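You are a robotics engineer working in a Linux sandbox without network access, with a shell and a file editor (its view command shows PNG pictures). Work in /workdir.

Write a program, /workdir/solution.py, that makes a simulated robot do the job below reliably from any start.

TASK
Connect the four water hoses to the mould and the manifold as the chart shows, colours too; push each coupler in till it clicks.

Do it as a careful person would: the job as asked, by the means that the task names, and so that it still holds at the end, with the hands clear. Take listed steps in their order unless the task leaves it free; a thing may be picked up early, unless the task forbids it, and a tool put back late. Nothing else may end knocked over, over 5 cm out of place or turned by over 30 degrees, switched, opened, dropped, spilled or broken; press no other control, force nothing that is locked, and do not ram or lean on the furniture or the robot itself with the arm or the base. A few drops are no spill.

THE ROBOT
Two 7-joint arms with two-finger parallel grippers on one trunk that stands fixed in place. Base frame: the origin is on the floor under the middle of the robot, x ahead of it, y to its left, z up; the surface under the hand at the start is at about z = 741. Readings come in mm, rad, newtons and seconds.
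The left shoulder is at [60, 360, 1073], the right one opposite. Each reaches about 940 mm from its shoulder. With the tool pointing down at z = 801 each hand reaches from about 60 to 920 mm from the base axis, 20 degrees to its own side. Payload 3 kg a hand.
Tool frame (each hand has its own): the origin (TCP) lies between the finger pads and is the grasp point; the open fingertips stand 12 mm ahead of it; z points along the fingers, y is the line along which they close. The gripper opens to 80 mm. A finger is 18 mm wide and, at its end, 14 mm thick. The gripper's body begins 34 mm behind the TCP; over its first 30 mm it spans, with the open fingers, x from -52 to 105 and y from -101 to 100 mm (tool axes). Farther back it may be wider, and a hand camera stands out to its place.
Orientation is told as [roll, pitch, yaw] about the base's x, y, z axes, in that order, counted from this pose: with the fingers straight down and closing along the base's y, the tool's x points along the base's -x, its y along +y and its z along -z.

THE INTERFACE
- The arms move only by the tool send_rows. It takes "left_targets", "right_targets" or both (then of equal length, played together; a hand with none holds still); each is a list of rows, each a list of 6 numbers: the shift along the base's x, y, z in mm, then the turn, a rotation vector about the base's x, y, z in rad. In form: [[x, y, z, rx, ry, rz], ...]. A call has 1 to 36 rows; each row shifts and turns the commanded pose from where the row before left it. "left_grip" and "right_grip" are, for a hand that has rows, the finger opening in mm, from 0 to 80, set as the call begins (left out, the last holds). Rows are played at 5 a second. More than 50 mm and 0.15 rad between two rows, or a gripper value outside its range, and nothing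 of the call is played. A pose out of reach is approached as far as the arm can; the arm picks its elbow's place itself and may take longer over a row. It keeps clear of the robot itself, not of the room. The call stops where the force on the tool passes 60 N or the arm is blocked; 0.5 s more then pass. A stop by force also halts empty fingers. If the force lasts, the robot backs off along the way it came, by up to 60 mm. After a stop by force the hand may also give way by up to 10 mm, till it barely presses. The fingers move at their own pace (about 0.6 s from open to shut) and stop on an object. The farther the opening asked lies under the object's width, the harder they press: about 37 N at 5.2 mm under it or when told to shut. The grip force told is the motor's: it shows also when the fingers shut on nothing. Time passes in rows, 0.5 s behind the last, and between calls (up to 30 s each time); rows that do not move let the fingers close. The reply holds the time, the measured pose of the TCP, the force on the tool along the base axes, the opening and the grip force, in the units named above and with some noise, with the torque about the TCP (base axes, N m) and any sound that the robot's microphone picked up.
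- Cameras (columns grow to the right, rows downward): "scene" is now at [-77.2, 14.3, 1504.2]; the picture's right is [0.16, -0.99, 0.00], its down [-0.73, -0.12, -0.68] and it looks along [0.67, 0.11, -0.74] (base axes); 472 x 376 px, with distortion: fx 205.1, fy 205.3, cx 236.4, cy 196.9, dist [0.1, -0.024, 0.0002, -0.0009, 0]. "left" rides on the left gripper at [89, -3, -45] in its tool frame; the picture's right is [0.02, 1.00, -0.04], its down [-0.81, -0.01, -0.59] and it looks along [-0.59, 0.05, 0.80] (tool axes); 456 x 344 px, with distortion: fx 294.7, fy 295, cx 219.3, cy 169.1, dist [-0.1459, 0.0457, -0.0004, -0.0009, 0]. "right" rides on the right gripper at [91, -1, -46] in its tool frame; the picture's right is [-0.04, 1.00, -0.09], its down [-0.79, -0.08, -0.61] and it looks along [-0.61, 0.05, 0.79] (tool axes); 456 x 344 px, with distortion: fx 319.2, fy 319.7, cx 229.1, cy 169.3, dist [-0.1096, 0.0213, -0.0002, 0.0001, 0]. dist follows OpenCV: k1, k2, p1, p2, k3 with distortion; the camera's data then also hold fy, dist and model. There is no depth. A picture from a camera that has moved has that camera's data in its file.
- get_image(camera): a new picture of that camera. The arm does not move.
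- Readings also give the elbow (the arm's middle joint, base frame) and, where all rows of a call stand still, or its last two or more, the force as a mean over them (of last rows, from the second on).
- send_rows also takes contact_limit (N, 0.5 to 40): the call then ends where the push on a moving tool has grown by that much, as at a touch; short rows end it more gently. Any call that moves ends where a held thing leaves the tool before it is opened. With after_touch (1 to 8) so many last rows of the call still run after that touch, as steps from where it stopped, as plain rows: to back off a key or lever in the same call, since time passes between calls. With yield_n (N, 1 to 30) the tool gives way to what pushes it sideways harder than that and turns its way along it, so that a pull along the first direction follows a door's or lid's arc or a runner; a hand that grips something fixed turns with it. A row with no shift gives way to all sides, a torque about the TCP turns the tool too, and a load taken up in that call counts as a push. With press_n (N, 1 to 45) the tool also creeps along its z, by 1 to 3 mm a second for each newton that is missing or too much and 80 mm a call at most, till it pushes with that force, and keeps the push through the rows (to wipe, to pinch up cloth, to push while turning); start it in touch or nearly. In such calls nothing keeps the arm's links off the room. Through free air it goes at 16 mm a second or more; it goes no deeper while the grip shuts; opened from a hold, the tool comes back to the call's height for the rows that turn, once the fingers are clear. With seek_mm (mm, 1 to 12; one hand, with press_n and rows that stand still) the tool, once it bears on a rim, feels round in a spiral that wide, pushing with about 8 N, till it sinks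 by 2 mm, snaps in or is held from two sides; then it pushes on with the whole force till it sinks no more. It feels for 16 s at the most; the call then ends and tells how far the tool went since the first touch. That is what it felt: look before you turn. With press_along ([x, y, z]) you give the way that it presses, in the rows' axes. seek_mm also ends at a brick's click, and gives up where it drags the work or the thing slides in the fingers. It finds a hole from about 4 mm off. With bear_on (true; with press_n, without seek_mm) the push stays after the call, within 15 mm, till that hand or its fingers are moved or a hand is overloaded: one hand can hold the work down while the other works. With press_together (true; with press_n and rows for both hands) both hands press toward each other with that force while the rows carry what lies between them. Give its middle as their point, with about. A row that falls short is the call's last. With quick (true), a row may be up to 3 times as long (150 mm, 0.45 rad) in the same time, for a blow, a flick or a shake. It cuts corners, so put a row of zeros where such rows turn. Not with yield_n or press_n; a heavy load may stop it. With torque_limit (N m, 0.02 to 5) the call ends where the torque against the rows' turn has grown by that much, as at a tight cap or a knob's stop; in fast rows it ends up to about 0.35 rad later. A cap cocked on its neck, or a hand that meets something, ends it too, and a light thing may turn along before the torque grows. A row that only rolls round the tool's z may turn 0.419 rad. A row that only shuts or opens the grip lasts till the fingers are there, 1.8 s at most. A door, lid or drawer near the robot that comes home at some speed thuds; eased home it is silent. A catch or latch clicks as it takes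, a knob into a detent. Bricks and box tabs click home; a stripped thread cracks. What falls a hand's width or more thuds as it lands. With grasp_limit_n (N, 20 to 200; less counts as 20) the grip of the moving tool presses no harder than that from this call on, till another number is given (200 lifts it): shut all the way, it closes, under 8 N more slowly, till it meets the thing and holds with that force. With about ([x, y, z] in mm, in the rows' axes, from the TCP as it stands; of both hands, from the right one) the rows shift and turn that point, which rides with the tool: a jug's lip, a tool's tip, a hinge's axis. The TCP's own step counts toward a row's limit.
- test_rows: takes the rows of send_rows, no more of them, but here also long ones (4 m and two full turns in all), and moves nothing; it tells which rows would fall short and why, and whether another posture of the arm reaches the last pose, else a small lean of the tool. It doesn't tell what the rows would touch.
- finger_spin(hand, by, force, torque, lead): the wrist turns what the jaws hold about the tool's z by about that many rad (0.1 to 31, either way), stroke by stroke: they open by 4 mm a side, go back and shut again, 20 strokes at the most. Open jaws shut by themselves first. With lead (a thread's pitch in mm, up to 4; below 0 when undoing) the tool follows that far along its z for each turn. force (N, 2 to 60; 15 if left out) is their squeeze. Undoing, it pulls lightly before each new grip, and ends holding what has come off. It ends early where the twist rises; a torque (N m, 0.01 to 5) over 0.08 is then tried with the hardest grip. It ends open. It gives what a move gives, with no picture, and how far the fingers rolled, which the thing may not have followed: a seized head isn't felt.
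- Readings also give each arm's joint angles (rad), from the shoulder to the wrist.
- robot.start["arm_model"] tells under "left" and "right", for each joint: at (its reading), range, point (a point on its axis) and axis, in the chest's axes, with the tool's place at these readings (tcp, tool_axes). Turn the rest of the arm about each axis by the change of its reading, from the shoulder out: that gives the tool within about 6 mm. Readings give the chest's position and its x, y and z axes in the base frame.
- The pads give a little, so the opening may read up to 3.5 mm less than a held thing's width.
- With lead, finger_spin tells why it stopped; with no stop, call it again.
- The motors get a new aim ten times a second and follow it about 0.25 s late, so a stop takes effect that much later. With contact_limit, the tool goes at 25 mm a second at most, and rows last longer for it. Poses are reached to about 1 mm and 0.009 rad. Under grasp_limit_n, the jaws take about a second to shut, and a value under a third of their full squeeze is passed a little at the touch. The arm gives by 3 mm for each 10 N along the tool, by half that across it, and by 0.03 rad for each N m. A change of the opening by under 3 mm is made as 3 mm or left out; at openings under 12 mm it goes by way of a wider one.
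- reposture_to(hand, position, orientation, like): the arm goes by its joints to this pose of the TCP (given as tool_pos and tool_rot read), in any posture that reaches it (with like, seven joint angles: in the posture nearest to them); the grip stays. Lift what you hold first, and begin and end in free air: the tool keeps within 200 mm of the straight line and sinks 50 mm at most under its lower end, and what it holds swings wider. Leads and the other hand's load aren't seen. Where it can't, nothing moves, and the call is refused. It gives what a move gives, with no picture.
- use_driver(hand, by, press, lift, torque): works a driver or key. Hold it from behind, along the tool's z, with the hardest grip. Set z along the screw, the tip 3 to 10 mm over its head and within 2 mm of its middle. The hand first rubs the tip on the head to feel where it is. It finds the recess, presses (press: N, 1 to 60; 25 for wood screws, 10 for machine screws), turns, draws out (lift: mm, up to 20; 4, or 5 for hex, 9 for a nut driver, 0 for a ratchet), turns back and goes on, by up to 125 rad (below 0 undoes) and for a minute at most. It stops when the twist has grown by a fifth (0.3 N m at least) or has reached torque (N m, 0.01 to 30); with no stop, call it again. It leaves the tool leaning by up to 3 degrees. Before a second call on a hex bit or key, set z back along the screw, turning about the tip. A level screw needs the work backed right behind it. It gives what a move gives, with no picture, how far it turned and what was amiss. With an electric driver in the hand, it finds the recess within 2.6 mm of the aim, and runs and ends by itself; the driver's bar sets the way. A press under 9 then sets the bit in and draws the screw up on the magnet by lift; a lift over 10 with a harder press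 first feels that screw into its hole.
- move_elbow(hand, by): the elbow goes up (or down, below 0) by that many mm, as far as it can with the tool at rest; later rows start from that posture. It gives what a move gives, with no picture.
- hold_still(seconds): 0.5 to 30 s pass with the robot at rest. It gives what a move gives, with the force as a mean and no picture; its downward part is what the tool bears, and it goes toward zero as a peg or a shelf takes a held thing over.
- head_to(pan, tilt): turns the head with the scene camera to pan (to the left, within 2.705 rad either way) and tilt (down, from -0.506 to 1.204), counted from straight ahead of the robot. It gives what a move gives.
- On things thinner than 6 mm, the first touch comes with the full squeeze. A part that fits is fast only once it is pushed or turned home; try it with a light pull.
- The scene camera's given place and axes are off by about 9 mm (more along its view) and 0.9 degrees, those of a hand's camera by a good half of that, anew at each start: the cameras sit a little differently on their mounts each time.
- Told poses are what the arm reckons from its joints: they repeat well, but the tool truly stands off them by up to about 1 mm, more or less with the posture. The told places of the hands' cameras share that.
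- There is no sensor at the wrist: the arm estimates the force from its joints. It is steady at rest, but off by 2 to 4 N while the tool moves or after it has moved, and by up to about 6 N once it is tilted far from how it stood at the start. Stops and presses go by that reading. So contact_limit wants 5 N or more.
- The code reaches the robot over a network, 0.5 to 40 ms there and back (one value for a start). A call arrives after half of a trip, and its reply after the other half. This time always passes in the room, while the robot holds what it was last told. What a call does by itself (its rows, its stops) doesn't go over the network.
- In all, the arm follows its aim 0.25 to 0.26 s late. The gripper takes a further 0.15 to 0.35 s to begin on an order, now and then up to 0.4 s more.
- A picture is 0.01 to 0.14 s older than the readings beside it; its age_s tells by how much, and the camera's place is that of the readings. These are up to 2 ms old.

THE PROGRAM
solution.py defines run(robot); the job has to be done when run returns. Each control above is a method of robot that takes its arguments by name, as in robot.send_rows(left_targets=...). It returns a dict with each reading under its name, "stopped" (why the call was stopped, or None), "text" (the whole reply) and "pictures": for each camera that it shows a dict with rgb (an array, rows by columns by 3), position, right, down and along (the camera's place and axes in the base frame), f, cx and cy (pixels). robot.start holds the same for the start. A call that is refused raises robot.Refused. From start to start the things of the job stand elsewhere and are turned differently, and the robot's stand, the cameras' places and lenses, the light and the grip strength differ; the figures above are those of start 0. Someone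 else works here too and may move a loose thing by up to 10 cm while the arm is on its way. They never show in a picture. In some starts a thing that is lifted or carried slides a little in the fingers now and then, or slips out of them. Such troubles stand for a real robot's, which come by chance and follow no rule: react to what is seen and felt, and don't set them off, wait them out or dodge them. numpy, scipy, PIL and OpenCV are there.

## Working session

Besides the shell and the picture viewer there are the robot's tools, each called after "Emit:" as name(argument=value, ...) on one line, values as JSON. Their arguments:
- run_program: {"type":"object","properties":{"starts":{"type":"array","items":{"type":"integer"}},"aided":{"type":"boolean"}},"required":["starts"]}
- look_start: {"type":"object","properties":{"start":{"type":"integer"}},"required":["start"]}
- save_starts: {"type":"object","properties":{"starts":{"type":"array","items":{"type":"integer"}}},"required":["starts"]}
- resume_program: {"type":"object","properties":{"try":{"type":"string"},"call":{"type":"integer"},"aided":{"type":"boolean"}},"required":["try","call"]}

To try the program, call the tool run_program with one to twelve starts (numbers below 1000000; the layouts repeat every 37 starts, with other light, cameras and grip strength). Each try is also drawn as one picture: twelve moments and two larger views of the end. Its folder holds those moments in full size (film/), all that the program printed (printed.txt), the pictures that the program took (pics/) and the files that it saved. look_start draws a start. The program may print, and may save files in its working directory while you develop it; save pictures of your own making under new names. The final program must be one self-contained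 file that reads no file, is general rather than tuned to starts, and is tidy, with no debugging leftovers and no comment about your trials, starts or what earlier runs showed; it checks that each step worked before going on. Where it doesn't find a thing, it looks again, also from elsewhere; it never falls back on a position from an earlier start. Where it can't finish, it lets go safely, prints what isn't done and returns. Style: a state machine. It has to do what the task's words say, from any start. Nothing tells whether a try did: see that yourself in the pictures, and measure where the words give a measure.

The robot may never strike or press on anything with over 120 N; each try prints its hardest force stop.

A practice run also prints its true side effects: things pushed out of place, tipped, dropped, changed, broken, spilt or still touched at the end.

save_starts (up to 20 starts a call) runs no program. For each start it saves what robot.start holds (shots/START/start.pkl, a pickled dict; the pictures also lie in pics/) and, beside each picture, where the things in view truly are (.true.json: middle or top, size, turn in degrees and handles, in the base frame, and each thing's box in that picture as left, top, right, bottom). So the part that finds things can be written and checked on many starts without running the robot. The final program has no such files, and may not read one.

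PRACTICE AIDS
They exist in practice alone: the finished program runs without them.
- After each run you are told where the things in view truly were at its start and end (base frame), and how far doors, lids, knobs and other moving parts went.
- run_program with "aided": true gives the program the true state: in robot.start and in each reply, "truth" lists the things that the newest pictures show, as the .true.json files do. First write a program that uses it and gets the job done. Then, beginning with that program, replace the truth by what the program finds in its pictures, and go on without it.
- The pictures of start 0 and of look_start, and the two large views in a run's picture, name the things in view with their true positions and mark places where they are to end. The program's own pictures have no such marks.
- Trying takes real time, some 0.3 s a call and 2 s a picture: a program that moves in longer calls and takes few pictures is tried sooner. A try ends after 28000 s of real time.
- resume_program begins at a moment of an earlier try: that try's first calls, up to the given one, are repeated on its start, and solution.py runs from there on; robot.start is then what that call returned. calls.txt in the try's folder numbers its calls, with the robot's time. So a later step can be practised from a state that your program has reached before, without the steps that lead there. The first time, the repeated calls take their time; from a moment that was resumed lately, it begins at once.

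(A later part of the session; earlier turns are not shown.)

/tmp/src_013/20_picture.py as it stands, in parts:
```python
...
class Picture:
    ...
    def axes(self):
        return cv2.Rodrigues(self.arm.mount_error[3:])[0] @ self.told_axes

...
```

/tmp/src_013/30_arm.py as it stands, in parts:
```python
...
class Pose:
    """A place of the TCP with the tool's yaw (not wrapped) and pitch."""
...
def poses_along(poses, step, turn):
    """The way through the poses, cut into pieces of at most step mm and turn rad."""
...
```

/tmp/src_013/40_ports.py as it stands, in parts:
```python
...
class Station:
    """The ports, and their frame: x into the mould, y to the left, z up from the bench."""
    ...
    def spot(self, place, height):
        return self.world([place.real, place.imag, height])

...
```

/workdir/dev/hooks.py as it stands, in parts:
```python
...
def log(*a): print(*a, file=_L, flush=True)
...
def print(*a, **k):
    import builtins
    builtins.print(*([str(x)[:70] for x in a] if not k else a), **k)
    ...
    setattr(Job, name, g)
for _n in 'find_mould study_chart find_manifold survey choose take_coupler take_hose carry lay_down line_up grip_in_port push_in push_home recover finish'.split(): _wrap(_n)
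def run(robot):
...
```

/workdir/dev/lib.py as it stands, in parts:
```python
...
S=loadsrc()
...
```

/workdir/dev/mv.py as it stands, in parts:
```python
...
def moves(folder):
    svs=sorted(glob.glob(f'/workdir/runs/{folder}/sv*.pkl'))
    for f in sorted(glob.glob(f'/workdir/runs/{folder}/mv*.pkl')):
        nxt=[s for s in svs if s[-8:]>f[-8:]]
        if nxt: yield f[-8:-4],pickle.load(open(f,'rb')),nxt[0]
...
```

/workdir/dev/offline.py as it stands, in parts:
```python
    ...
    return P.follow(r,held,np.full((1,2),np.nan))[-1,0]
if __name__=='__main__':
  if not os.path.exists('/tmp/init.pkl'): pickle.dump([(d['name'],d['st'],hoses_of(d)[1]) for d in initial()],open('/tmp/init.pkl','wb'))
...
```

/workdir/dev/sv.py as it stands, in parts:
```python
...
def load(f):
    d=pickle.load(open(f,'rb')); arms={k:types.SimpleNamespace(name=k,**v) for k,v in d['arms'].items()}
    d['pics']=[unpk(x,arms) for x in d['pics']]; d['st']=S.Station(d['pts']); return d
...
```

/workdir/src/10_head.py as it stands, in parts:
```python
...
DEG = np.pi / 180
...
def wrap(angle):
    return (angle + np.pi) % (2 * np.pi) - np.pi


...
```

Emit:
run_program(starts=[0,1,4,7,11,12], aided=true)

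```text
start 0: the program ran to its end; ended at 1585 s after 895 calls; force stops 0; side effects: none; picture: runs/015_start0/film.png
truly, at the start (base frame, mm): blue water hose middle [627.0, 68.0, 746.0]; blue hose coupler middle [595.0, 289.0, 749.0], turned 7.0 degrees; blue hose coupler middle [683.0, -149.0, 749.0], turned -164.0 degrees; red water hose middle [622.0, -71.0, 752.0]; red hose coupler middle [646.0, 145.0, 749.0], turned 13.0 degrees; red hose coupler middle [576.0, -290.0, 750.0], turned 176.0 degrees; black water hose middle [605.0, 400.0, 746.0]; black hose coupler middle [704.0, 462.0, 749.0], turned -82.0 degrees; black hose coupler middle [717.0, 402.0, 749.0], turned -62.0 degrees; black water hose middle [530.0, -274.0, 746.0]; black hose coupler middle [649.0, -255.0, 749.0], turned -103.0 degrees; black hose coupler middle [628.0, -343.0, 749.0], turned -103.0 degrees
truly, at the end (base frame, mm): blue water hose middle [581.0, 11.0, 770.0]; blue hose coupler middle [687.0, 123.0, 793.0], turned -90.0 degrees; blue hose coupler middle [686.0, -110.0, 793.0], turned -90.0 degrees; red water hose middle [573.0, -74.0, 776.0]; red hose coupler middle [687.0, 27.0, 793.0], turned -90.0 degrees; red hose coupler middle [686.0, -176.0, 793.0], turned -90.0 degrees; black water hose middle [578.0, 219.0, 780.0]; black hose coupler middle [687.0, 267.0, 793.0], turned -90.0 degrees; black hose coupler middle [687.0, 171.0, 793.0], turned -90.0 degrees; black water hose middle [581.0, 147.0, 776.0]; black hose coupler middle [687.0, 219.0, 793.0], turned -90.0 degrees; black hose coupler middle [687.0, 75.0, 793.0], turned -90.0 degrees
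Setback: the left hand did not arrive (fell short)
Setback: the right hand did not arrive (stopped in row 4 (right hand):
Setback: the left hand did not arrive (fell short)
Setback: the left hand did not arrive (stopped in row 6 (left hand): t
Setback: the left hand did not arrive (fell short)
All four hoses are connected.

start 1: the program ran to its end; ended at 919 s after 524 calls; force stops 0; side effects: none; picture: runs/015_start1/film.png
truly, at the start (base frame, mm): blue water hose middle [479.0, -59.0, 747.0]; blue hose coupler middle [569.0, 102.0, 751.0], turned -65.0 degrees; blue hose coupler middle [559.0, -245.0, 751.0], turned -142.0 degrees; red water hose middle [467.0, -170.0, 747.0]; red hose coupler middle [418.0, 42.0, 751.0], turned 6.0 degrees; red hose coupler middle [578.0, -359.0, 751.0], turned -152.0 degrees; black water hose middle [602.0, 341.0, 748.0]; black hose coupler middle [715.0, 399.0, 751.0], turned -83.0 degrees; black hose coupler middle [709.0, 299.0, 751.0], turned -83.0 degrees; black water hose middle [532.0, -365.0, 756.0]; black hose coupler middle [627.0, -281.0, 752.0], turned -65.0 degrees; black hose coupler middle [629.0, -350.0, 751.0], turned -46.0 degrees
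truly, at the end (base frame, mm): blue water hose middle [530.0, -101.0, 775.0]; blue hose coupler middle [635.0, 17.0, 794.0], turned -89.0 degrees; blue hose coupler middle [639.0, -216.0, 794.0], turned -89.0 degrees; red water hose middle [526.0, -183.0, 777.0]; red hose coupler middle [637.0, -79.0, 794.0], turned -89.0 degrees; red hose coupler middle [640.0, -282.0, 794.0], turned -89.0 degrees; black water hose middle [523.0, 108.0, 790.0]; black hose coupler middle [633.0, 161.0, 794.0], turned -89.0 degrees; black hose coupler middle [634.0, 65.0, 794.0], turned -89.0 degrees; black water hose middle [528.0, 43.0, 790.0]; black hose coupler middle [633.0, 113.0, 794.0], turned -89.0 degrees; black hose coupler middle [636.0, -31.0, 794.0], turned -89.0 degrees
All four hoses are connected.

start 4: the program ran to its end; ended at 1271 s after 711 calls; force stops 0; side effects: none; picture: runs/015_start4/film.png
truly, at the start (base frame, mm): blue water hose middle [467.0, 66.0, 737.0]; blue hose coupler middle [509.0, 265.0, 740.0], turned -30.0 degrees; blue hose coupler middle [569.0, -109.0, 740.0], turned -130.0 degrees; red water hose middle [395.0, 99.0, 737.0]; red hose coupler middle [448.0, 304.0, 740.0], turned -27.0 degrees; red hose coupler middle [458.0, -101.0, 740.0], turned -147.0 degrees; black water hose middle [447.0, 323.0, 752.0]; black hose coupler middle [524.0, 410.0, 740.0], turned -64.0 degrees; black hose coupler middle [564.0, 329.0, 740.0], turned -64.0 degrees; black water hose middle [613.0, -308.0, 737.0]; black hose coupler middle [665.0, -206.0, 740.0], turned -52.0 degrees; black hose coupler middle [728.0, -266.0, 740.0], turned -50.0 degrees
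truly, at the end (base frame, mm): blue water hose middle [512.0, 46.0, 763.0]; blue hose coupler middle [612.0, 168.0, 784.0], turned -87.0 degrees; blue hose coupler middle [625.0, -65.0, 784.0], turned -87.0 degrees; red water hose middle [511.0, -35.0, 766.0]; red hose coupler middle [617.0, 72.0, 784.0], turned -87.0 degrees; red hose coupler middle [628.0, -131.0, 784.0], turned -87.0 degrees; black water hose middle [500.0, 259.0, 793.0]; black hose coupler middle [605.0, 312.0, 784.0], turned -87.0 degrees; black hose coupler middle [610.0, 216.0, 784.0], turned -87.0 degrees; black water hose middle [504.0, 186.0, 771.0]; black hose coupler middle [607.0, 264.0, 784.0], turned -87.0 degrees; black hose coupler middle [615.0, 120.0, 784.0], turned -87.0 degrees
Setback: the left hand did not arrive (fell short)
Setback: the left hand did not arrive (fell short)
Setback: the left hand did not arrive (fell short)
Setback: the left hand did not arrive (fell short)
Setback: the left hand did not arrive (stopped in row 5 (left hand): t
All four hoses are connected.

start 7: the program ran to its end; ended at 1230 s after 681 calls; force stops 0; side effects: none; picture: runs/015_start7/film.png
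truly, at the start (base frame, mm): blue water hose middle [752.0, 155.0, 751.0]; blue hose coupler middle [686.0, 345.0, 753.0], turned 54.0 degrees; blue hose coupler middle [673.0, -35.0, 753.0], turned 129.0 degrees; red water hose middle [496.0, 105.0, 748.0]; red hose coupler middle [537.0, 316.0, 753.0], turned -16.0 degrees; red hose coupler middle [552.0, -99.0, 753.0], turned -151.0 degrees; black water hose middle [700.0, 344.0, 749.0]; black hose coupler middle [800.0, 411.0, 753.0], turned -79.0 degrees; black hose coupler middle [818.0, 322.0, 753.0], turned -79.0 degrees; black water hose middle [731.0, -273.0, 749.0]; black hose coupler middle [859.0, -290.0, 753.0], turned -117.0 degrees; black hose coupler middle [797.0, -359.0, 753.0], turned -111.0 degrees
truly, at the end (base frame, mm): blue water hose middle [662.0, -19.0, 775.0]; red water hose middle [654.0, -100.0, 778.0]; black water hose middle [664.0, 193.0, 784.0]; black hose coupler middle [775.0, 239.0, 796.0], turned -91.0 degrees; black water hose middle [666.0, 121.0, 781.0]; black hose coupler middle [774.0, 191.0, 796.0], turned -91.0 degrees
All four hoses are connected.

start 11: the program ran to its end; ended at 1253 s after 665 calls; force stops 0; side effects: none; picture: runs/015_start11/film.png
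truly, at the start (base frame, mm): blue water hose middle [627.0, 13.0, 749.0]; blue hose coupler middle [615.0, 233.0, 752.0], turned 4.0 degrees; blue hose coupler middle [704.0, -190.0, 751.0], turned -145.0 degrees; red water hose middle [466.0, -8.0, 747.0]; red hose coupler middle [522.0, 197.0, 751.0], turned -28.0 degrees; red hose coupler middle [536.0, -202.0, 751.0], turned -137.0 degrees; black water hose middle [618.0, 234.0, 747.0]; black hose coupler middle [680.0, 336.0, 751.0], turned -53.0 degrees; black hose coupler middle [734.0, 263.0, 751.0], turned -53.0 degrees; black water hose middle [695.0, -550.0, 747.0]; black hose coupler middle [757.0, -465.0, 751.0], turned -62.0 degrees; black hose coupler middle [800.0, -493.0, 751.0], turned -43.0 degrees
truly, at the end (base frame, mm): blue water hose middle [616.0, -144.0, 773.0]; blue hose coupler middle [719.0, -24.0, 794.0], turned -88.0 degrees; blue hose coupler middle [726.0, -257.0, 794.0], turned -88.0 degrees; red water hose middle [613.0, -225.0, 776.0]; red hose coupler middle [722.0, -120.0, 794.0], turned -88.0 degrees; red hose coupler middle [728.0, -323.0, 794.0], turned -88.0 degrees; black water hose middle [607.0, 68.0, 782.0]; black hose coupler middle [715.0, 120.0, 794.0], turned -88.0 degrees; black hose coupler middle [718.0, 24.0, 794.0], turned -88.0 degrees; black water hose middle [612.0, -4.0, 779.0]; black hose coupler middle [716.0, 72.0, 794.0], turned -88.0 degrees; black hose coupler middle [721.0, -72.0, 794.0], turned -88.0 degrees
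Setback: the left hand did not arrive (stopped in row 3 (left hand): t
Setback: the left hand did not arrive (stopped in row 4 (left hand): t
All four hoses are connected.

start 12: the program ran to its end; ended at 1143 s after 633 calls; force stops 0; side effects: none; picture: runs/015_start12/film.png
truly, at the start (base frame, mm): blue water hose middle [507.0, 17.0, 741.0]; blue hose coupler middle [573.0, 226.0, 745.0], turned -29.0 degrees; blue hose coupler middle [507.0, -204.0, 745.0], turned -174.0 degrees; red water hose middle [526.0, 68.0, 744.0]; red hose coupler middle [417.0, 263.0, 745.0], turned 37.0 degrees; red hose coupler middle [615.0, -138.0, 745.0], turned -161.0 degrees; black water hose middle [577.0, 306.0, 741.0]; black hose coupler middle [630.0, 409.0, 745.0], turned -50.0 degrees; black hose coupler middle [689.0, 350.0, 745.0], turned -49.0 degrees; black water hose middle [592.0, -298.0, 741.0]; black hose coupler middle [712.0, -237.0, 745.0], turned -86.0 degrees; black hose coupler middle [679.0, -405.0, 745.0], turned -121.0 degrees
truly, at the end (base frame, mm): blue water hose middle [545.0, -17.0, 768.0]; blue hose coupler middle [642.0, 108.0, 788.0], turned -85.0 degrees; blue hose coupler middle [662.0, -124.0, 788.0], turned -85.0 degrees; red water hose middle [547.0, -99.0, 772.0]; red hose coupler middle [650.0, 12.0, 788.0], turned -85.0 degrees; red hose coupler middle [668.0, -190.0, 788.0], turned -85.0 degrees; black water hose middle [524.0, 193.0, 776.0]; black hose coupler middle [629.0, 251.0, 788.0], turned -85.0 degrees; black hose coupler middle [637.0, 155.0, 788.0], turned -85.0 degrees; black water hose middle [533.0, 122.0, 774.0]; black hose coupler middle [633.0, 203.0, 788.0], turned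 -85.0 degrees; black hose coupler middle [646.0, 60.0, 788.0], turned -85.0 degrees
All four hoses are connected.
```

```bash
cd /workdir && cat > dev/ll.py <<'E'
"""ll.py RUN : one line of moves and troubles per start"""
import sys,glob,re
for f in sorted(sum((glob.glob(f'/workdir/runs/{r}*/log.txt') for r in sys.argv[1:]),[])):
    out=[];n=0;t=''
    for l in open(f):
        m=re.match(r'(\d+) choose t=\d+ cpu(\d+) (\w)\w+ (\w+) node (\d+) anchor (\w+) port (\w+) cost (\S+)',l)
        if m:
            out.append(f"#{n}{m[3].upper()}{m[4][:3]}"+(f">{'123456SR'[int(m[7])]}" if m[7]!='None' else f"{'~^'[l.count('@')==7]}{m[5]}")+(f":{m[8]}" if float(m[8])>1.5 else '')); n+=1
        elif 'RAISED' in l: out.append('!['+' '.join(l.split()[:2])+' '+re.sub(r'the \w+ hand did not arrive |stopped in row \d+ \(\w+ hand\): ','',l.split('(',1)[1])[1:48].strip()+']')
        elif re.search('heard=.*(pop|thud)',l): out.append('!'+re.search('heard=(.*) F=',l)[1].upper()+'@'+l.split()[1])
        elif 'grip_in_port' in l: out.append('GRIP_IN_PORT')
        elif re.match('END|Traceback|.*Error',l): out.append(l.strip())
    print(f.split('/')[-2],*out)
E
python dev/ll.py 015
```

```text
015_start0 #0Rred>R:3.5 #1Lred~3 ![120 take_hose (fell short)') [-154.2 -113.4   78.1]] #2Lred~2:1.6 #3Lred>6 #4Lblu~7:2.2 #5Lblu~14:1.6 #6Lblu>4 #7Rblu~2:2.0 ![344 carry (the force on the tool changed by as much as wa] #8Rblu>S #9Rbla^7 #10Lbla>5 #11Lbla>2 #12Lbla^7 ![549 take_hose (fell short)') [-146.2  234.6  174.5]] #13Lbla~0 #14Lbla>3 ![602 take_coupler (the force on the tool changed by as much as wa] #15Lbla~14 #16Lbla~14 #17Lbla>3 #18Lbla>1 ![760 line_up (fell short)') [-73.8 119.8  74. ]] #19Lbla~2 #20Lbla~2 #21Lbla>1 END moves 22 setbacks 5 seated 8
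015_start1 #0Rblu>S #1Lblu>4 #2Lred>6 #3Rred~3 #4Rred>R #5Rbla^7 #6Lbla>5 #7Lbla>2 #8Lbla^7 #9Lbla>3 #10Lbla>1 END moves 11 setbacks 0 seated 8
015_start11 #0Lblu>4:1.6 ![90 carry (the held thing left the tool; the commanded po] #1Lblu~6:2.0 #2Rblu>S #3Lblu~2 #4Rblu>4 #5Rred>R #6Lred>6 #7Lbla^7:2.5 #8Rbla^7:1.7 #9Lbla>5 #10Lbla>2 #11Lbla>3 #12Lbla>1 ![597 carry (the held thing left the tool; the commanded po] #13Lbla>1 END moves 14 setbacks 2 seated 8
015_start12 #0Lblu~6 #1Lblu>4 #2Rblu>S #3Lred>6:2.9 #4Lred~5:2.1 #5Rred~3 #6Lred~6:4.0 #7Rred>R #8Rbla^7:1.6 #9Lbla>5 #10Lbla>2 #11Lbla^7 #12Lbla>3 #13Lbla>1 END moves 14 setbacks 0 seated 8
015_start4 #0Rblu>S #1Lblu>4 #2Rred>R #3Lred>6 #4Lbla^7:2.5 #5Rbla^7:1.7 #6Lbla>5 ![327 take_coupler (fell short)') [-157.5   17.    75. ]] #7Lbla>5 ![348 take_coupler (fell short)') [-157.8   15.9   81.4]] #8Lbla~14:1.6 #9Lbla^7:2.4 #10Lbla>5 ![444 take_coupler (fell short)') [-185.6   43.6   39.3]] #11Lbla>5 #12Lbla>2 #13Lbla>3 ![568 carry (fell short)') [-130.7  107.7   95.1]] #14Lbla>3 ![610 carry (the held thing left the tool; the commanded po] #15Lbla>3 #16Lbla>1 END moves 17 setbacks 5 seated 8
015_start7 #0Lblu~14 #1Rblu>S #2Lblu~5:2.1 #3Lblu~5:1.8 #4Lblu>4 #5Lred~14 #6Rred>R #7Lred>6 #8Lbla^7:2.5 #9Rbla^7:1.9 #10Lbla>5 #11Lbla~3 #12Lbla>2 #13Lbla>3 #14Lbla>1 END moves 15 setbacks 0 seated 8
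```

```bash
cd /workdir && cp solution.py /tmp/sol_015.py && show(){ awk -v a=$2 -v b=$3 '$1>=a && $1<=b' runs/$1/joints.txt; echo; }; show 015_start0 115 128; show 015_start0 545 553; show 015_start0 752 765; show 015_start4 322 335; show 015_start4 562 573; grep -h -A3 -E "^(11[0-9]|32[0-9]|54[0-9]|55[0-9]) choose" runs/015_start0/log.txt runs/015_start4/log.txt | cut -c1-200
```

```text
115 send l 1.393 -0.904 -1.335 2.121 -1.127 0.927 -2.655 | 649.9 475.8 1130.6 | 1.8 1.7 -2.5 | 80.0
117 send l 1.82 -0.529 -1.26 2.166 -1.03 0.895 -2.075 | 604.6 147.2 1129.8 | 1.0 1.2 -2.3 | 80.0
118 send l 1.819 -0.532 -1.258 2.166 -1.03 0.895 -2.077 | 604.1 146.5 1130.3 | 1.7 1.4 -2.5 | 80.0
121 send l 2.786 -0.459 -2.126 2.037 -0.501 0.915 1.866 | 544.9 31.6 952.2 | 0.5 -0.9 -0.5 | 80.0
122 send l 2.859 -0.764 -2.176 1.923 -0.806 0.901 2.021 | 567.3 13.7 868.5 | 0.6 -0.9 -1.5 | 80.0
123 send l 2.855 -0.764 -2.176 1.925 -0.808 0.899 2.021 | 567.7 14.3 868.1 | 0.8 1.0 -1.4 | 80.0
125 send l 2.705 -0.639 -2.101 2.157 -0.805 0.803 2.061 | 519.8 51.3 868.7 | 0.3 -1.0 -0.8 | 80.0
126 send l 2.707 -0.641 -2.101 2.154 -0.803 0.808 2.059 | 520.0 50.9 868.9 | 0.0 -1.1 -0.6 | 80.0
128 send l 2.801 -0.733 -2.168 2.039 -0.838 0.834 2.054 | 542.9 31.7 853.4 | 1.0 -0.7 -0.6 | 29.4

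545 send r 0.749 -0.143 -0.332 2.225 -0.449 0.611 -2.416 | 602.4 -143.9 1131.0 | -0.4 0.2 -2.4 | 80.0
546 send r 0.749 -0.143 -0.333 2.227 -0.445 0.609 -2.421 | 602.4 -143.9 1131.1 | -0.1 0.3 -2.5 | 80.0
548 send r 0.253 -1.201 -0.735 2.805 -0.698 0.932 -3.105 | 380.1 -519.6 1129.7 | 1.4 1.4 -2.1 | 80.0
550 send l 1.646 -1.539 -1.372 2.309 -1.412 1.696 -3.641 | 540.7 379.1 953.5 | 1.8 -1.1 -1.4 | 79.7
551 send l 1.686 -1.723 -1.407 2.288 -1.576 1.796 -3.649 | 552.8 381.6 915.4 | 1.7 -1.0 -1.0 | 79.7
552 send l 1.679 -1.599 -1.384 2.274 -1.47 1.735 -3.641 | 552.8 382.2 941.3 | 0.9 -0.7 -1.3 | 79.7
553 send l 1.529 -1.307 -1.223 2.098 -1.45 1.283 -2.562 | 649.3 477.1 1130.3 | 1.8 1.1 -1.6 | 79.7

753 send l -2.016 -0.565 2.269 2.581 -0.007 0.248 -1.398 | 494.3 344.8 785.0 | 2.4 0.4 0.3 | 28.9
754 send l -2.093 -0.644 2.365 2.552 0.023 0.197 -1.389 | 494.5 344.3 756.9 | -0.3 0.3 0.1 | 28.9
755 send l -2.093 -0.642 2.365 2.553 0.023 0.197 -1.389 | 494.4 344.3 757.0 | -0.1 0.4 -0.1 | 28.9
756 send l -2.103 -0.635 2.37 2.555 0.023 0.19 -1.395 | 494.4 344.3 757.1 | -0.5 -0.1 0.1 | 18.9
757 send l -1.943 -0.531 2.199 2.583 -0.023 0.311 -1.37 | 494.5 340.2 800.9 | 0.1 -0.1 -2.7 | 18.9
758 send l -1.799 -0.452 2.026 2.608 -0.087 0.379 -1.36 | 494.8 344.5 835.6 | 1.2 0.9 -2.0 | 18.9
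759 send l -2.522 -0.396 2.587 2.506 -0.768 -0.208 -2.206 | 568.8 266.5 836.4 | 0.2 0.2 -1.2 | 18.9
760 send l -2.552 -0.389 2.615 2.501 -0.782 -0.187 -2.21 | 568.9 267.1 835.6 | 2.2 0.3 -2.0 | 18.9
761 send l -2.548 -0.391 2.611 2.503 -0.782 -0.19 -2.208 | 568.4 266.6 835.4 | 1.1 -1.0 -0.5 | 18.9
763 send l -2.824 -0.508 2.875 2.304 -0.787 -0.122 -2.236 | 624.9 266.6 814.9 | 2.0 -1.0 -1.3 | 18.9
764 send l -2.812 -0.518 2.861 2.293 -0.78 -0.126 -2.238 | 628.3 267.5 813.3 | 0.3 -0.3 -2.6 | 18.9
765 send l -2.7 -0.7 2.747 2.231 -0.744 -0.251 -2.194 | 628.8 268.1 758.7 | 2.9 0.2 -1.8 | 18.9

322 send l 0.173 -0.372 -0.494 2.468 -0.08 0.499 -3.362 | 555.9 519.4 1121.8 | -0.3 0.2 -0.1 | 79.9
324 send l 0.161 -0.4 0.218 2.506 -0.253 0.567 -2.52 | 527.8 188.3 1122.9 | -0.2 0.5 -0.5 | 79.9
325 send l 0.164 -0.4 0.213 2.51 -0.246 0.56 -2.525 | 527.9 188.2 1122.8 | -0.8 0.3 -0.4 | 79.9
328 send l 0.894 -0.243 -0.552 2.852 0.087 0.08 -3.555 | 464.6 199.5 947.3 | -1.0 3.3 0.7 | 29.2
329 send l 2.552 -0.23 -2.206 2.831 0.154 -0.244 -3.663 | 464.7 199.9 856.6 | -0.5 1.1 1.4 | 29.2
330 send l 2.55 -0.229 -2.206 2.831 0.154 -0.244 -3.662 | 464.8 200.2 856.7 | -0.5 1.1 1.4 | 29.2
332 send l 2.852 -0.412 -2.548 2.787 0.084 -0.394 -3.662 | 464.3 201.9 806.4 | -1.4 2.7 0.2 | 29.2
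333 send l 1.332 -0.342 -1.182 2.805 -0.752 0.124 -2.95 | 464.4 201.4 940.8 | -1.2 2.2 -1.3 | 29.2
334 send l 0.965 -0.45 -0.543 2.473 -0.737 0.702 -2.187 | 527.4 188.5 1122.3 | -1.0 1.9 -0.1 | 29.2
335 send l 0.965 -0.45 -0.545 2.475 -0.74 0.698 -2.189 | 527.3 188.4 1121.8 | -1.1 1.5 -0.1 | 29.2

562 send l 2.546 -0.469 -2.754 2.665 -0.007 -0.368 -3.547 | 526.1 426.3 792.1 | -0.5 4.0 1.7 | 29.0
563 send l 2.546 -0.468 -2.754 2.667 -0.005 -0.367 -3.547 | 526.0 426.3 792.1 | -0.4 4.0 1.6 | 29.0
565 send l 2.606 -0.525 -2.798 2.639 0.038 -0.403 -3.559 | 526.9 426.5 774.6 | -0.3 2.2 0.3 | 29.0
566 send l 2.634 -0.625 -2.829 2.602 0.049 -0.473 -3.576 | 526.7 426.8 748.2 | -0.8 1.4 -0.5 | 29.0
567 send l 2.63 -0.628 -2.827 2.601 0.04 -0.471 -3.581 | 526.7 426.6 747.0 | -1.0 1.7 -0.3 | 29.0
568 send l 2.63 -0.628 -2.827 2.601 0.04 -0.471 -3.581 | 526.7 426.6 747.0 | -1.0 1.6 -0.4 | 18.7
569 send l 2.564 -0.463 -2.766 2.667 0.009 -0.361 -3.547 | 525.3 426.3 791.9 | -0.1 2.1 -0.5 | 18.7
570 send l 2.377 -0.297 -2.634 2.836 -0.115 -0.358 -3.463 | 480.5 423.3 826.3 | -1.7 1.8 -2.4 | 18.7
571 send l 2.876 -0.335 -2.56 2.759 0.775 -0.45 -3.634 | 486.3 310.9 826.6 | 0.3 1.5 -1.8 | 18.7
572 send l 2.873 -0.353 -2.51 2.745 0.819 -0.464 -3.639 | 486.3 293.8 826.5 | -1.2 1.7 -1.8 | 18.7
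573 send l 2.868 -0.349 -2.52 2.751 0.819 -0.466 -3.646 | 485.2 301.9 826.2 | -2.2 1.2 -1.0 | 18.7

119 choose t=197 cpu1 left red node 3 anchor 7 port None cost 1.3 lean 0 route [-154 -115]@233 [-200 -115]@233 [-210 -122]@252 [-221 -130]@255
    hose [-154.  -114.9    5.7] [-0.8  0.6 -0.7]
120 take_hose RAISED Setback('the left hand did not arrive (fell short)') [-154.2 -113.4   78.1]
129 recover t=215 cpu0 
--
547 choose t=939 cpu20 left black node 7 anchor None port None cost 1.2 lean 0 route [-159  233]@-76 [-159  233]@-76 [-130  280]@-0 [-120  280]@-0 [-120  280]@-0 [-120  157]@-0 [-120  104]@-0
549 take_hose RAISED Setback('the left hand did not arrive (fell short)') [-146.2  234.6  174.5]
551 recover t=976 cpu0 
552 survey t=994 cpu2 1:0.1/0.76 4:0.1/0.71 3:-0.6/0.92 6:-1.0/0.90 5:-0.2/0.99 7:-0.4/0.99
--
118 choose t=153 cpu0 left blue node 0 anchor 6 port 3 cost 0.4 lean 25 route [-138   49]@57 [-136   53]@57 [-130  -24]@-0 [-130  -24]@-0
    fit blu[-137.    51.4    8.5] h57.0 r0.0 ro0 s1.000 -> blu[-136.    51.2    9.8] h60.1 r-2.2 ro1 s0.992 q0.89 [-136.    50.1    8.6] 60 90
119 take_coupler t=171 cpu1 w 18.7
    fit blu[-125.4  -24.8   88.2] h0.0 r-0.4 ro1 s0.992 -> blu[-125.9  -24.6   88.1] h0.2 r-0.4 ro0 s0.992 q0.98 [-125.9  -24.6   88.6] 0 90
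--
326 choose t=572 cpu1 left black node 0 anchor None port 4 cost 0.5 lean 25 route [-157   15]@-40 [-154   12]@-40 [-250   28]@-20 [-130  -72]@-0
327 take_coupler RAISED Setback('the left hand did not arrive (fell short)') [-157.5   17.    75. ]
332 recover t=584 cpu0 
333 survey t=599 cpu2 3:-0.9/0.95 6:-0.9/0.95 5:-0.8/1.00 7:-0.8/1.00
--
555 choose t=1018 cpu1 left black node 14 anchor None port 2 cost 0.6 lean 25 route [-85 238]@-10 [-130  237]@-10 [-130  124]@-0 [-130   24]@-0
    fit bla[-80.6 239.    8.5] h-10.5 r0.0 ro0 s1.000 -> bla[-79.2 237.5   9.1] h-8.9 r0.4 ro-1 s0.996 q0.92 [-79.1 237.4   8.6] -9 90
557 take_coupler t=1043 cpu1 w 18.7
568 carry RAISED Setback('the left hand did not arrive (fell short)') [-130.7  107.7   95.1]
```

```bash
cd /workdir && cat > dev/kin.py <<'E'
import pickle,numpy as np,cv2
s=pickle.load(open('/workdir/shots/0/start.pkl','rb'))
def fk(name,q):
    m=s['arm_model'][name]; R=np.eye(3); t=np.zeros(3); P=[];A=[]
    for p,a,d in zip(np.array(m['point']),np.array(m['axis']),np.array(q)-m['at']):
        P.append(R@p+t); A.append(R@a); r=cv2.Rodrigues(a*d)[0]; t=t+R@(p-r@p); R=R@r
    tcp=R@m['tcp']+t; P=np.array(P); A=np.array(A)
    return tcp+[0,0,1073],R@np.array(m['tool_axes']).T,np.r_[np.cross(A,tcp-P).T/1000,A.T],P+[0,0,1073]
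RANGE=np.array(s['arm_model']['left']['range'])
def track(name,q,p,R,n=40,clip=True):
    p0,R0,_,_=fk(name,q); w=cv2.Rodrigues(R@R0.T)[0].ravel(); q=np.array(q,float)
    for u in np.r_[np.linspace(0,1,n+1)[1:],1,1]:
        for _ in range(2):
            a,b,J,_=fk(name,q); e=np.r_[(p0+u*(p-p0)-a)/1000,cv2.Rodrigues(cv2.Rodrigues(w*u)[0]@R0@b.T)[0].ravel()]
            q+=J.T@np.linalg.solve(J@J.T+1e-5*np.eye(6),e)
            if clip: q=np.clip(q,*RANGE.T)
    return q
E
python - <<'E'
import sys; sys.path.insert(0,'/workdir/dev')
from kin import *
np.set_printoptions(precision=2,suppress=True,linewidth=200)
m=s['arm_model']['right']
print(np.array(m['range']).T,np.array(m['axis']).round(1).tolist())
rows=[l.split() for l in open('/workdir/runs/015_start4/joints.txt')]
rows=[(int(r[0]),r[1],np.array(r[3:10],float)) for r in rows if r[2]=='l']
for (n0,_,q0),(n1,k,q1) in zip(rows,rows[1:]):
    if 100<n1<335 and k=='send' and np.abs(q1-q0).max()>.3:
        p,R,_,P=fk('left',q1); print(n1,q1,track('left',q0,p,R)-q1,P[3].round())
E
```

```text
[[-2.86 -1.73 -2.86  0.1  -2.86 -0.58 -3.65]
 [ 2.86  1.73  2.86  3.04  2.86  3.12  2.08]] [[0.0, 0.0, 1.0], [-0.2, 1.0, 0.0], [0.1, 0.0, 1.0], [-0.3, 1.0, 0.0], [0.9, 0.3, -0.3], [-0.3, 1.0, 0.0], [0.0, 0.0, -1.0]]
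113 [ 1.05 -1.06 -1.16  2.37 -1.18  0.99 -2.65] [ 0.   -0.01 -0.   -0.   -0.01  0.01  0.  ] [  -4.  623. 1255.]
116 [ 1.44 -0.67 -0.92  2.43 -1.06  0.94 -1.99] [-0.  0.  0.  0.  0. -0. -0.] [ 104.  523. 1352.]
120 [ 1.37 -0.2  -0.98  2.56 -0.86  0.85 -1.05] [ 0.03 -0.01 -0.03 -0.   -0.01  0.01  0.01] [ 124.  391. 1392.]
121 [ 1.39  0.22 -1.01  2.6  -0.61  0.43 -1.14] [-0.04 -0.01  0.04 -0.   -0.03  0.01  0.02] [ 149.  262. 1372.]
136 [ 1.29  0.47 -0.96  2.57 -0.99 -0.21 -1.61] [-0.    0.   -0.   -0.   -0.01 -0.    0.01] [ 176.  200. 1333.]
140 [ 0.88  0.56 -0.62  2.34 -0.99 -0.15 -1.68] [ 0.    0.   -0.    0.    0.01 -0.   -0.01] [ 240.  218. 1306.]
147 [ 0.33  0.15 -0.01  2.36 -0.61  0.28 -2.22] [ 0.02 -0.   -0.02  0.    0.01 -0.   -0.  ] [ 184.  319. 1372.]
148 [ 0.38 -0.39  0.    2.5  -0.38  0.58 -2.44] [ 0.  0. -0. -0. -0.  0.  0.] [  20.  376. 1397.]
151 [ 0.38 -0.43 -0.71  2.47 -0.27  0.5  -3.24] [-0.02  0.01  0.02  0.    0.02 -0.   -0.02] [  11.  438. 1386.]
154 [ 0.02 -1.06 -0.55  2.85 -0.44  0.79 -3.25] [ 0. -0. -0. -0. -0.  0.  0.] [-180.  409. 1289.]
195 [ 0.41 -0.44 -0.73  2.46 -0.29  0.52 -3.21] [-0.02  0.01  0.02  0.    0.02 -0.   -0.02] [  11.  441. 1385.]
198 [ 0.42 -0.39 -0.04  2.51 -0.41  0.58 -2.41] [ 0. -0. -0. -0. -0.  0.  0.] [  20.  381. 1396.]
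202 [ 0.21 -0.11  0.35  2.52 -0.34  1.04 -0.67] [-0.02 -0.    0.02  0.    0.   -0.   -0.  ] [  95.  324. 1396.]
218 [ 0.19  0.39  0.34  2.33 -1.42  0.34 -1.26] [-0.01  0.    0.01 -0.   -0.    0.    0.  ] [ 244.  296. 1335.]
231 [-0.06  0.31  0.56  2.16 -0.84  0.49 -1.93] [-0.  0.  0. -0. -0.  0.  0.] [ 226.  326. 1352.]
232 [-0.03 -0.43  0.4   2.52 -0.09  0.54 -2.64] [-0.01 -0.    0.01  0.    0.   -0.   -0.  ] [  -1.  326. 1392.]
235 [-0.02 -0.34 -0.3   2.47  0.1   0.49 -3.5 ] [-0.  0.  0. -0.  0.  0. -0.] [  28.  384. 1397.]
238 [-0.09 -1.01 -0.44  2.85 -0.26  0.77 -3.38] [-0.15  0.05  0.15  0.01  0.21 -0.02 -0.16] [-169.  375. 1305.]
247 [-0.88 -0.94  1.02  2.82  0.92  1.18  0.85] [ 2.27 -0.75 -2.27 -0.06 -2.18  0.57 -4.5 ] [ -32.  138. 1294.]
248 [-0.9  -1.07  1.21  2.81  1.07  1.21  1.5 ] [ 0.01  0.01 -0.    0.   -0.01 -0.01  0.  ] [ -45.  106. 1249.]
249 [-1.18 -0.92  1.57  2.76  1.29  0.97  1.35] [-0.   -0.01  0.   -0.    0.    0.01 -0.  ] [  42.   97. 1266.]
256 [-1.32 -0.93  1.9   2.74  1.58  0.85  1.26] [ 0. -0. -0.  0.  0.  0.  0.] [  68.   80. 1242.]
260 [-1.   -1.02  1.06  2.62  0.87  1.32  1.54] [-0. -0.  0. -0.  0.  0. -0.] [ -13.  111. 1271.]
261 [-1.48 -0.57  1.09  2.46  0.59  1.05  0.84] [ 0.  0. -0.  0. -0. -0.  0.] [ 120.  216. 1360.]
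263 [-1.99 -0.37  1.68  2.35  0.51  0.82  0.96] [ 0.   -0.01 -0.   -0.    0.01  0.   -0.01] [ 185.  282. 1365.]
264 [-1.64 -0.33  1.38  2.74  0.63  0.56  0.79] [-0.01 -0.01  0.01 -0.    0.01  0.   -0.01] [ 147.  280. 1377.]
265 [-2.49 -0.3   2.31  2.8   1.03  0.25  0.46] [-0.03  0.01  0.03  0.   -0.02 -0.01  0.02] [ 213.  320. 1359.]
266 [-2.4  -0.59  2.32  2.68  1.51  0.42  0.12] [-0.28  0.12  0.24  0.01 -0.12 -0.17  0.04] [ 266.  255. 1304.]
270 [-1.36 -0.75  1.05  2.83  0.83  0.93  0.6 ] [-0.01 -0.02  0.01 -0.    0.02  0.01 -0.01] [  91.  164. 1333.]
271 [-0.51 -0.35  0.2   2.51  0.15  0.48 -3.27] [-1.22 -0.8   0.94 -0.11  1.19  0.7   5.35] [  40.  330. 1398.]
272 [-0.37 -0.32  0.04  2.47  0.3   0.51 -3.64] [-0.01 -0.    0.01 -0.    0.01  0.   -0.  ] [  41.  349. 1399.]
275 [-0.32 -0.51  0.69  2.52  0.2   0.55 -2.85] [-0. -0.  0. -0.  0.  0. -0.] [ -16.  280. 1380.]
278 [-0.16 -0.98 -0.38  2.85 -0.16  0.75 -3.47] [-0.18  0.04  0.18  0.    0.26 -0.   -0.18] [-163.  355. 1312.]
321 [ 0.17 -0.37 -0.49  2.46 -0.08  0.5  -3.36] [-0.09  0.01  0.09  0.    0.07 -0.   -0.05] [  22.  407. 1394.]
324 [ 0.16 -0.4   0.22  2.51 -0.25  0.57 -2.52] [ 0.01  0.   -0.01 -0.   -0.01  0.    0.01] [   9.  350. 1395.]
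328 [ 0.89 -0.24 -0.55  2.85  0.09  0.08 -3.56] [-0.05  0.01  0.07 -0.    0.09  0.   -0.07] [  89.  393. 1397.]
329 [ 2.55 -0.23 -2.21  2.83  0.15 -0.24 -3.66] [ 0.    0.   -0.01  0.   -0.02  0.    0.02] [ 196.  371. 1369.]
332 [ 2.85 -0.41 -2.55  2.79  0.08 -0.39 -3.66] [ 0.01  0.   -0.01  0.   -0.01  0.    0.01] [ 255.  370. 1335.]
333 [ 1.33 -0.34 -1.18  2.81 -0.75  0.12 -2.95] [-0.07  0.04  0.1   0.02  0.17 -0.03 -0.13] [ 116.  452. 1381.]
334 [ 0.96 -0.45 -0.54  2.47 -0.74  0.7  -2.19] [ 0.02 -0.01 -0.02 -0.   -0.01  0.01  0.01] [  53.  445. 1388.]
```

```bash
cd /workdir && cat > dev/post.py <<'E'
import sys,re; sys.path.insert(0,'/workdir/dev')
from lib import *
import kin
from scipy.spatial.transform import Rotation as Ro
np.set_printoptions(precision=2,suppress=True,linewidth=200); DEG=S.DEG
M=kin.s['arm_model']['left']; RANGE=kin.RANGE
def fkv(q):
    n=len(q); R=np.tile(np.eye(3),(n,1,1)); t=np.zeros((n,3)); P=[];A=[]
    for p,a,d in zip(np.array(M['point']),np.array(M['axis']),(q-M['at']).T):
        P.append(R@p+t); A.append(R@a); R=R@Ro.from_rotvec(d[:,None]*a).as_matrix(); t=P[-1]-R@p
    tcp=R@M['tcp']+t; P=np.stack(P,1); A=np.stack(A,1)
    return tcp+[0,0,1073],R@np.array(M['tool_axes']).T,np.concatenate([np.cross(A,tcp[:,None]-P)/1000,A],2).swapaxes(1,2),P+[0,0,1073]
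def trackv(q,poses):
    q=q.copy(); mg=np.full(q.shape,9.); bad=np.zeros(len(q)); ez=np.full(len(q),9999.)
    for pose in S.poses_along(poses,12,.06):
        a,b,J,P=fkv(q); e=np.c_[(pose.point-a)/1000,Ro.from_matrix(pose.axes@b.swapaxes(1,2)).as_rotvec()]
        dq=(J.swapaxes(1,2)@np.linalg.solve(J@J.swapaxes(1,2)+1e-5*np.eye(6),e[...,None]))[...,0]; q+=dq
        mg=np.minimum(mg,np.minimum(q-RANGE[:,0],RANGE[:,1]-q)); bad=np.maximum(bad,np.abs(dq).max(1)); ez=np.minimum(ez,P[:,3,2])
    return q,mg,bad,ez
def routes(pats):
    """all mirrored to the left arm"""
    for pat in pats:
      for folder in sorted(glob.glob(f'/workdir/runs/{pat}*')):
        st=S.Station(pickle.load(open(sorted(glob.glob(folder+'/sv*.pkl'))[0],'rb'))['pts']); log=open(folder+'/log.txt').read()
        for i,f in enumerate(sorted(glob.glob(folder+'/mv*.pkl'))):
            m=pickle.load(open(f,'rb')); l=re.search(rf'^{int(f[-8:-4])} choose .*lean (\S+) route [^@]*@(\S+)',log,re.M)
            side=1 if m['arm']=='left' else -1; lean=float(l[1])*DEG; h=float(l[2])*DEG+st.heading
            def P(z,height,turn): return S.Pose(st.spot(z,height)*[1,side,1],side*(h+turn)-np.pi,lean)
            pl,tu=m['places'],m['turns']; hs=m.get('heights',[95]*9)
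            way=[P(pl[0],215,0),P(pl[0],15,0)]+[P(*x) for x in zip(pl,hs,tu)]
            end=pl[-1] if m['port'] is None else -15+1j*st.port_ys[m['port']]
            way+=[P(end,19 if m['port'] is None else 59,tu[-1]),P(end,200,tu[-1])]
            yield f"{folder[14:]}#{i}{m['arm'][0]}",round(side*h/DEG),way
def family(point,yaw):
    """postures all round the elbow circle"""
    pose=S.Pose(np.array(point,float),yaw,0.); q=trackv(np.array([M['at']]),[S.Pose(np.array(M['tcp'])+[0,0,1073],0,0),pose])[0]; out=[]
    for sg in (1,-1):
        x=q.copy(); prev=None
        for i in range(140):
            a,b,J,P=fkv(x); n=np.linalg.svd(J[0])[2][-1]; n=n*np.sign(n@prev if prev is not None else sg*n[4]); prev=n
            x=trackv(x+.02*n,[pose,pose])[0]
            if i%20==10: out.append(x[0])
    out=np.array(sorted(out+[q[0]],key=lambda x:x[4])); flip=out.copy(); flip[:,0]=S.wrap(flip[:,0]+np.pi); flip[:,2]=S.wrap(flip[:,2]+np.pi); flip[:,1]*=-1
    out=np.r_[out,flip]; return pose,out[np.all((out>RANGE[:,0]+.1)&(out<RANGE[:,1]-.1),1)]
if __name__=='__main__':
    R=list(routes(['013','014','015'])); print(len(R))
    pose,Q=family(eval(sys.argv[1]),0.)
    res=[trackv(Q,[pose]+w) for _,_,w in R]; mg=np.array([r[1] for r in res]); bad=np.array([r[2] for r in res]); ez=np.array([r[3] for r in res])
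    for i,q in enumerate(Q): print(q,fkv(Q)[3][i,3].round(),'out',(mg[:,i].min(1)<0).sum(),'near',(mg[:,i].min(1)<.1).sum(),(mg[:,i]<0).sum(0),'sing',(bad[:,i]>.3).sum(),'elbow z',ez[:,i].min().round())
    print([(R[i][:2],round(v,2)) for i,v in enumerate(mg.min(2).max(1).tolist()) if v<.15])
E
export OMP_NUM_THREADS=1 OPENBLAS_NUM_THREADS=1; python dev/post.py 500,500,1130
```

```text
172
[ 1.35 -1.23 -1.07  2.14 -1.01  1.78  0.49] [  67.  654. 1215.] out 62 near 80 [38 20  0  0  0  0 21] sing 0 elbow z 885.0
[ 1.2  -1.   -1.09  2.17 -0.84  1.58  0.37] [  39.  614. 1277.] out 58 near 73 [46  4  0  0  0  0 19] sing 3 elbow z 942.0
[ 1.03 -0.77 -1.06  2.19 -0.66  1.42  0.23] [  24.  560. 1328.] out 59 near 72 [50  1  0  1  0  0 10] sing 4 elbow z 1003.0
[ 0.83 -0.57 -0.96  2.22 -0.48  1.31  0.08] [  21.  502. 1364.] out 31 near 40 [18  0  0  0  0  5  9] sing 10 elbow z 1064.0
[ 0.58 -0.44 -0.78  2.23 -0.32  1.25 -0.05] [  25.  452. 1384.] out 32 near 45 [ 7  1  5  1  1 13 16] sing 12 elbow z 747.0
[ 0.31 -0.35 -0.55  2.24 -0.19  1.22 -0.15] [  31.  414. 1394.] out 37 near 44 [ 7  0  6  3  0 15 30] sing 11 elbow z 1009.0
[ 0.02 -0.31 -0.3   2.24 -0.1   1.2  -0.23] [  38.  385. 1398.] out 34 near 39 [ 8  1  3  3  2 12 32] sing 10 elbow z 800.0
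[-0.13 -0.3  -0.16  2.24 -0.05  1.2  -0.27] [  42.  371. 1399.] out 35 near 41 [ 7  1  2  3  2 12 31] sing 9 elbow z 754.0
[-0.29 -0.3  -0.02  2.24 -0.01  1.2  -0.3 ] [  46.  357. 1399.] out 34 near 37 [ 5  0  0  2  1 10 31] sing 8 elbow z 1080.0
[-0.58 -0.31  0.24  2.24  0.08  1.2  -0.37] [  54.  333. 1398.] out 32 near 34 [ 5  0  1  2  0  8 31] sing 9 elbow z 1077.0
[-0.86 -0.34  0.49  2.24  0.17  1.21 -0.45] [  65.  306. 1395.] out 29 near 30 [ 2  0  1  1  2 10 25] sing 11 elbow z 1083.0
[-1.13 -0.41  0.73  2.23  0.29  1.24 -0.54] [  80.  273. 1387.] out 45 near 53 [11  0 25  2  4 10 16] sing 18 elbow z 1083.0
[-1.39 -0.54  0.92  2.22  0.44  1.29 -0.67] [ 103.  231. 1370.] out 62 near 84 [21  0 45  2  6  8 15] sing 15 elbow z 1063.0
[-1.6  -0.72  1.05  2.2   0.62  1.4  -0.81] [ 137.  185. 1338.] out 53 near 81 [16  1 35  3  7 10 22] sing 12 elbow z 887.0
[-1.78 -0.94  1.09  2.17  0.8   1.55 -0.96] [ 180.  147. 1289.] out 66 near 83 [ 8  4 27  1  6 13 44] sing 9 elbow z 844.0
[-1.8   1.23  2.08  2.14 -1.01  1.78  0.49] [  67.  654. 1215.] out 40 near 52 [ 0 20  0  0  0  0 21] sing 0 elbow z 885.0
[-1.94  1.    2.05  2.17 -0.84  1.58  0.37] [  39.  614. 1277.] out 23 near 33 [ 1  4  0  0  0  0 19] sing 3 elbow z 942.0
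[-2.11  0.77  2.08  2.19 -0.66  1.42  0.23] [  24.  560. 1328.] out 12 near 17 [ 0  1  4  1  0  0 10] sing 4 elbow z 1003.0
[-2.32  0.57  2.18  2.22 -0.48  1.31  0.08] [  21.  502. 1364.] out 82 near 100 [23  0 74  0  0  5  9] sing 10 elbow z 1064.0
[-2.56  0.44  2.36  2.23 -0.32  1.25 -0.05] [  25.  452. 1384.] out 126 near 145 [ 46   1 112   1   1  13  16] sing 11 elbow z 756.0
[ 2.28  0.34 -2.65  2.24  0.17  1.21 -0.45] [  65.  306. 1395.] out 118 near 142 [115   0  27   1   2  10  25] sing 11 elbow z 1083.0
[ 2.01  0.41 -2.41  2.23  0.29  1.24 -0.54] [  80.  273. 1387.] out 68 near 81 [64  0 18  2  4 10 16] sing 18 elbow z 1083.0
[ 1.75  0.54 -2.22  2.22  0.44  1.29 -0.67] [ 103.  231. 1370.] out 28 near 35 [24  0 14  2  6  8 15] sing 15 elbow z 1063.0
[ 1.54  0.72 -2.1   2.2   0.62  1.4  -0.81] [ 137.  185. 1338.] out 25 near 30 [13  1 12  3  8 10 22] sing 12 elbow z 904.0
[ 1.36  0.94 -2.05  2.17  0.8   1.55 -0.96] [ 180.  147. 1289.] out 49 near 66 [10  4  8  1  6 13 44] sing 9 elbow z 787.0
[(('013_start10#8l', -60), 0.06), (('015_start0#12l', -76), -0.01), (('015_start4#9l', 49), 0.11), (('015_start4#11l', -52), 0.15)]
```

```bash
cd /workdir && python - <<'E'
s=open('dev/post.py').read()
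a=s.index("    for i,q in enumerate(Q): print")
s=s[:a]+'''    ease=np.minimum(mg.min(2),.6-2*bad); chosen=[]
    for k in range(6):
        sc=[np.minimum(ease[:,chosen+[i]].max(1),.35).clip(0).mean() for i in range(len(Q))]; i=int(np.argmax(sc)); chosen.append(i); e=ease[:,chosen].max(1)
        print(Q[i],fkv(Q)[3][i,3].round(),ez[:,i].min().round(),[(e<t).sum().item() for t in (0,.1,.2,.3)])
    print([(R[i][:2],round(v,2)) for i,v in enumerate(e.tolist()) if v<.2])
'''
open('dev/post.py','w').write(s)
E
export OMP_NUM_THREADS=1 OPENBLAS_NUM_THREADS=1; python dev/post.py 420,600,1130 > /tmp/f1 & python dev/post.py 380,520,1130 > /tmp/f2; wait; cat /tmp/f1 /tmp/f2
```

```text
172
[-2.3   1.04  2.12  2.25 -0.83  1.6   0.12] [ -54.  595. 1270.] 955.0 [15, 21, 37, 48]
[-1.48 -0.56  0.76  2.31  0.39  1.28 -0.92] [ 106.  238. 1372.] 1058.0 [5, 9, 23, 33]
[-2.48  0.82  2.17  2.28 -0.66  1.44 -0.03] [ -56.  537. 1322.] 1026.0 [2, 4, 12, 27]
[-0.94 -0.41  0.31  2.32  0.13  1.22 -0.7 ] [  49.  301. 1394.] 1078.0 [1, 3, 10, 23]
[ 0.45 -0.64 -0.86  2.3  -0.48  1.33 -0.17] [ -44.  479. 1359.] 1074.0 [1, 2, 10, 21]
[-0.23 -0.41 -0.32  2.32 -0.13  1.22 -0.47] [   1.  373. 1394.] 750.0 [1, 2, 9, 20]
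[(('013_start10#8l', -60), 0.05), (('013_start2#7r', 266), 0.17), (('013_start2#16r', 90), 0.19), (('013_start5#11r', 293), 0.18), (('015_start0#12l', -76), -0.01), (('015_start4#6l', -37), 0.16), (('015_start4#9l', 49), 0.11), (('015_start4#10l', -52), 0.17), (('015_start4#11l', -52), 0.13)]
172
[-0.87 -0.68  0.33  2.51  0.22  1.28 -0.67] [  -8.  238. 1368.] 1077.0 [31, 33, 38, 50]
[ 0.69 -1.06 -0.83  2.46 -0.69  1.56  0.2 ] [ -93.  564. 1277.] 980.0 [10, 13, 23, 34]
[-1.37 -0.88  0.7   2.48  0.53  1.42 -0.96] [  73.  151. 1324.] 1021.0 [4, 9, 19, 29]
[ 0.46 -0.89 -0.71  2.48 -0.54  1.43  0.05] [-100.  500. 1321.] 1066.0 [1, 5, 16, 26]
[-2.46  1.06  2.32  2.46 -0.69  1.56  0.2 ] [ -93.  564. 1277.] 980.0 [1, 2, 13, 25]
[-0.19 -0.65 -0.23  2.52 -0.15  1.27 -0.33] [ -70.  355. 1373.] 784.0 [1, 2, 12, 23]
[(('013_start10#8l', -60), 0.05), (('013_start2#7r', 266), 0.18), (('013_start2#16r', 90), 0.19), (('013_start5#11r', 293), 0.2), (('015_start0#12l', -76), -0.01), (('015_start1#6l', -60), 0.19), (('015_start4#4l', 299), 0.19), (('015_start4#6l', -37), 0.14), (('015_start4#9l', 49), 0.1), (('015_start4#10l', -52), 0.17), (('015_start4#11l', -52), 0.11), (('015_start7#9r', -48), 0.16)]
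```

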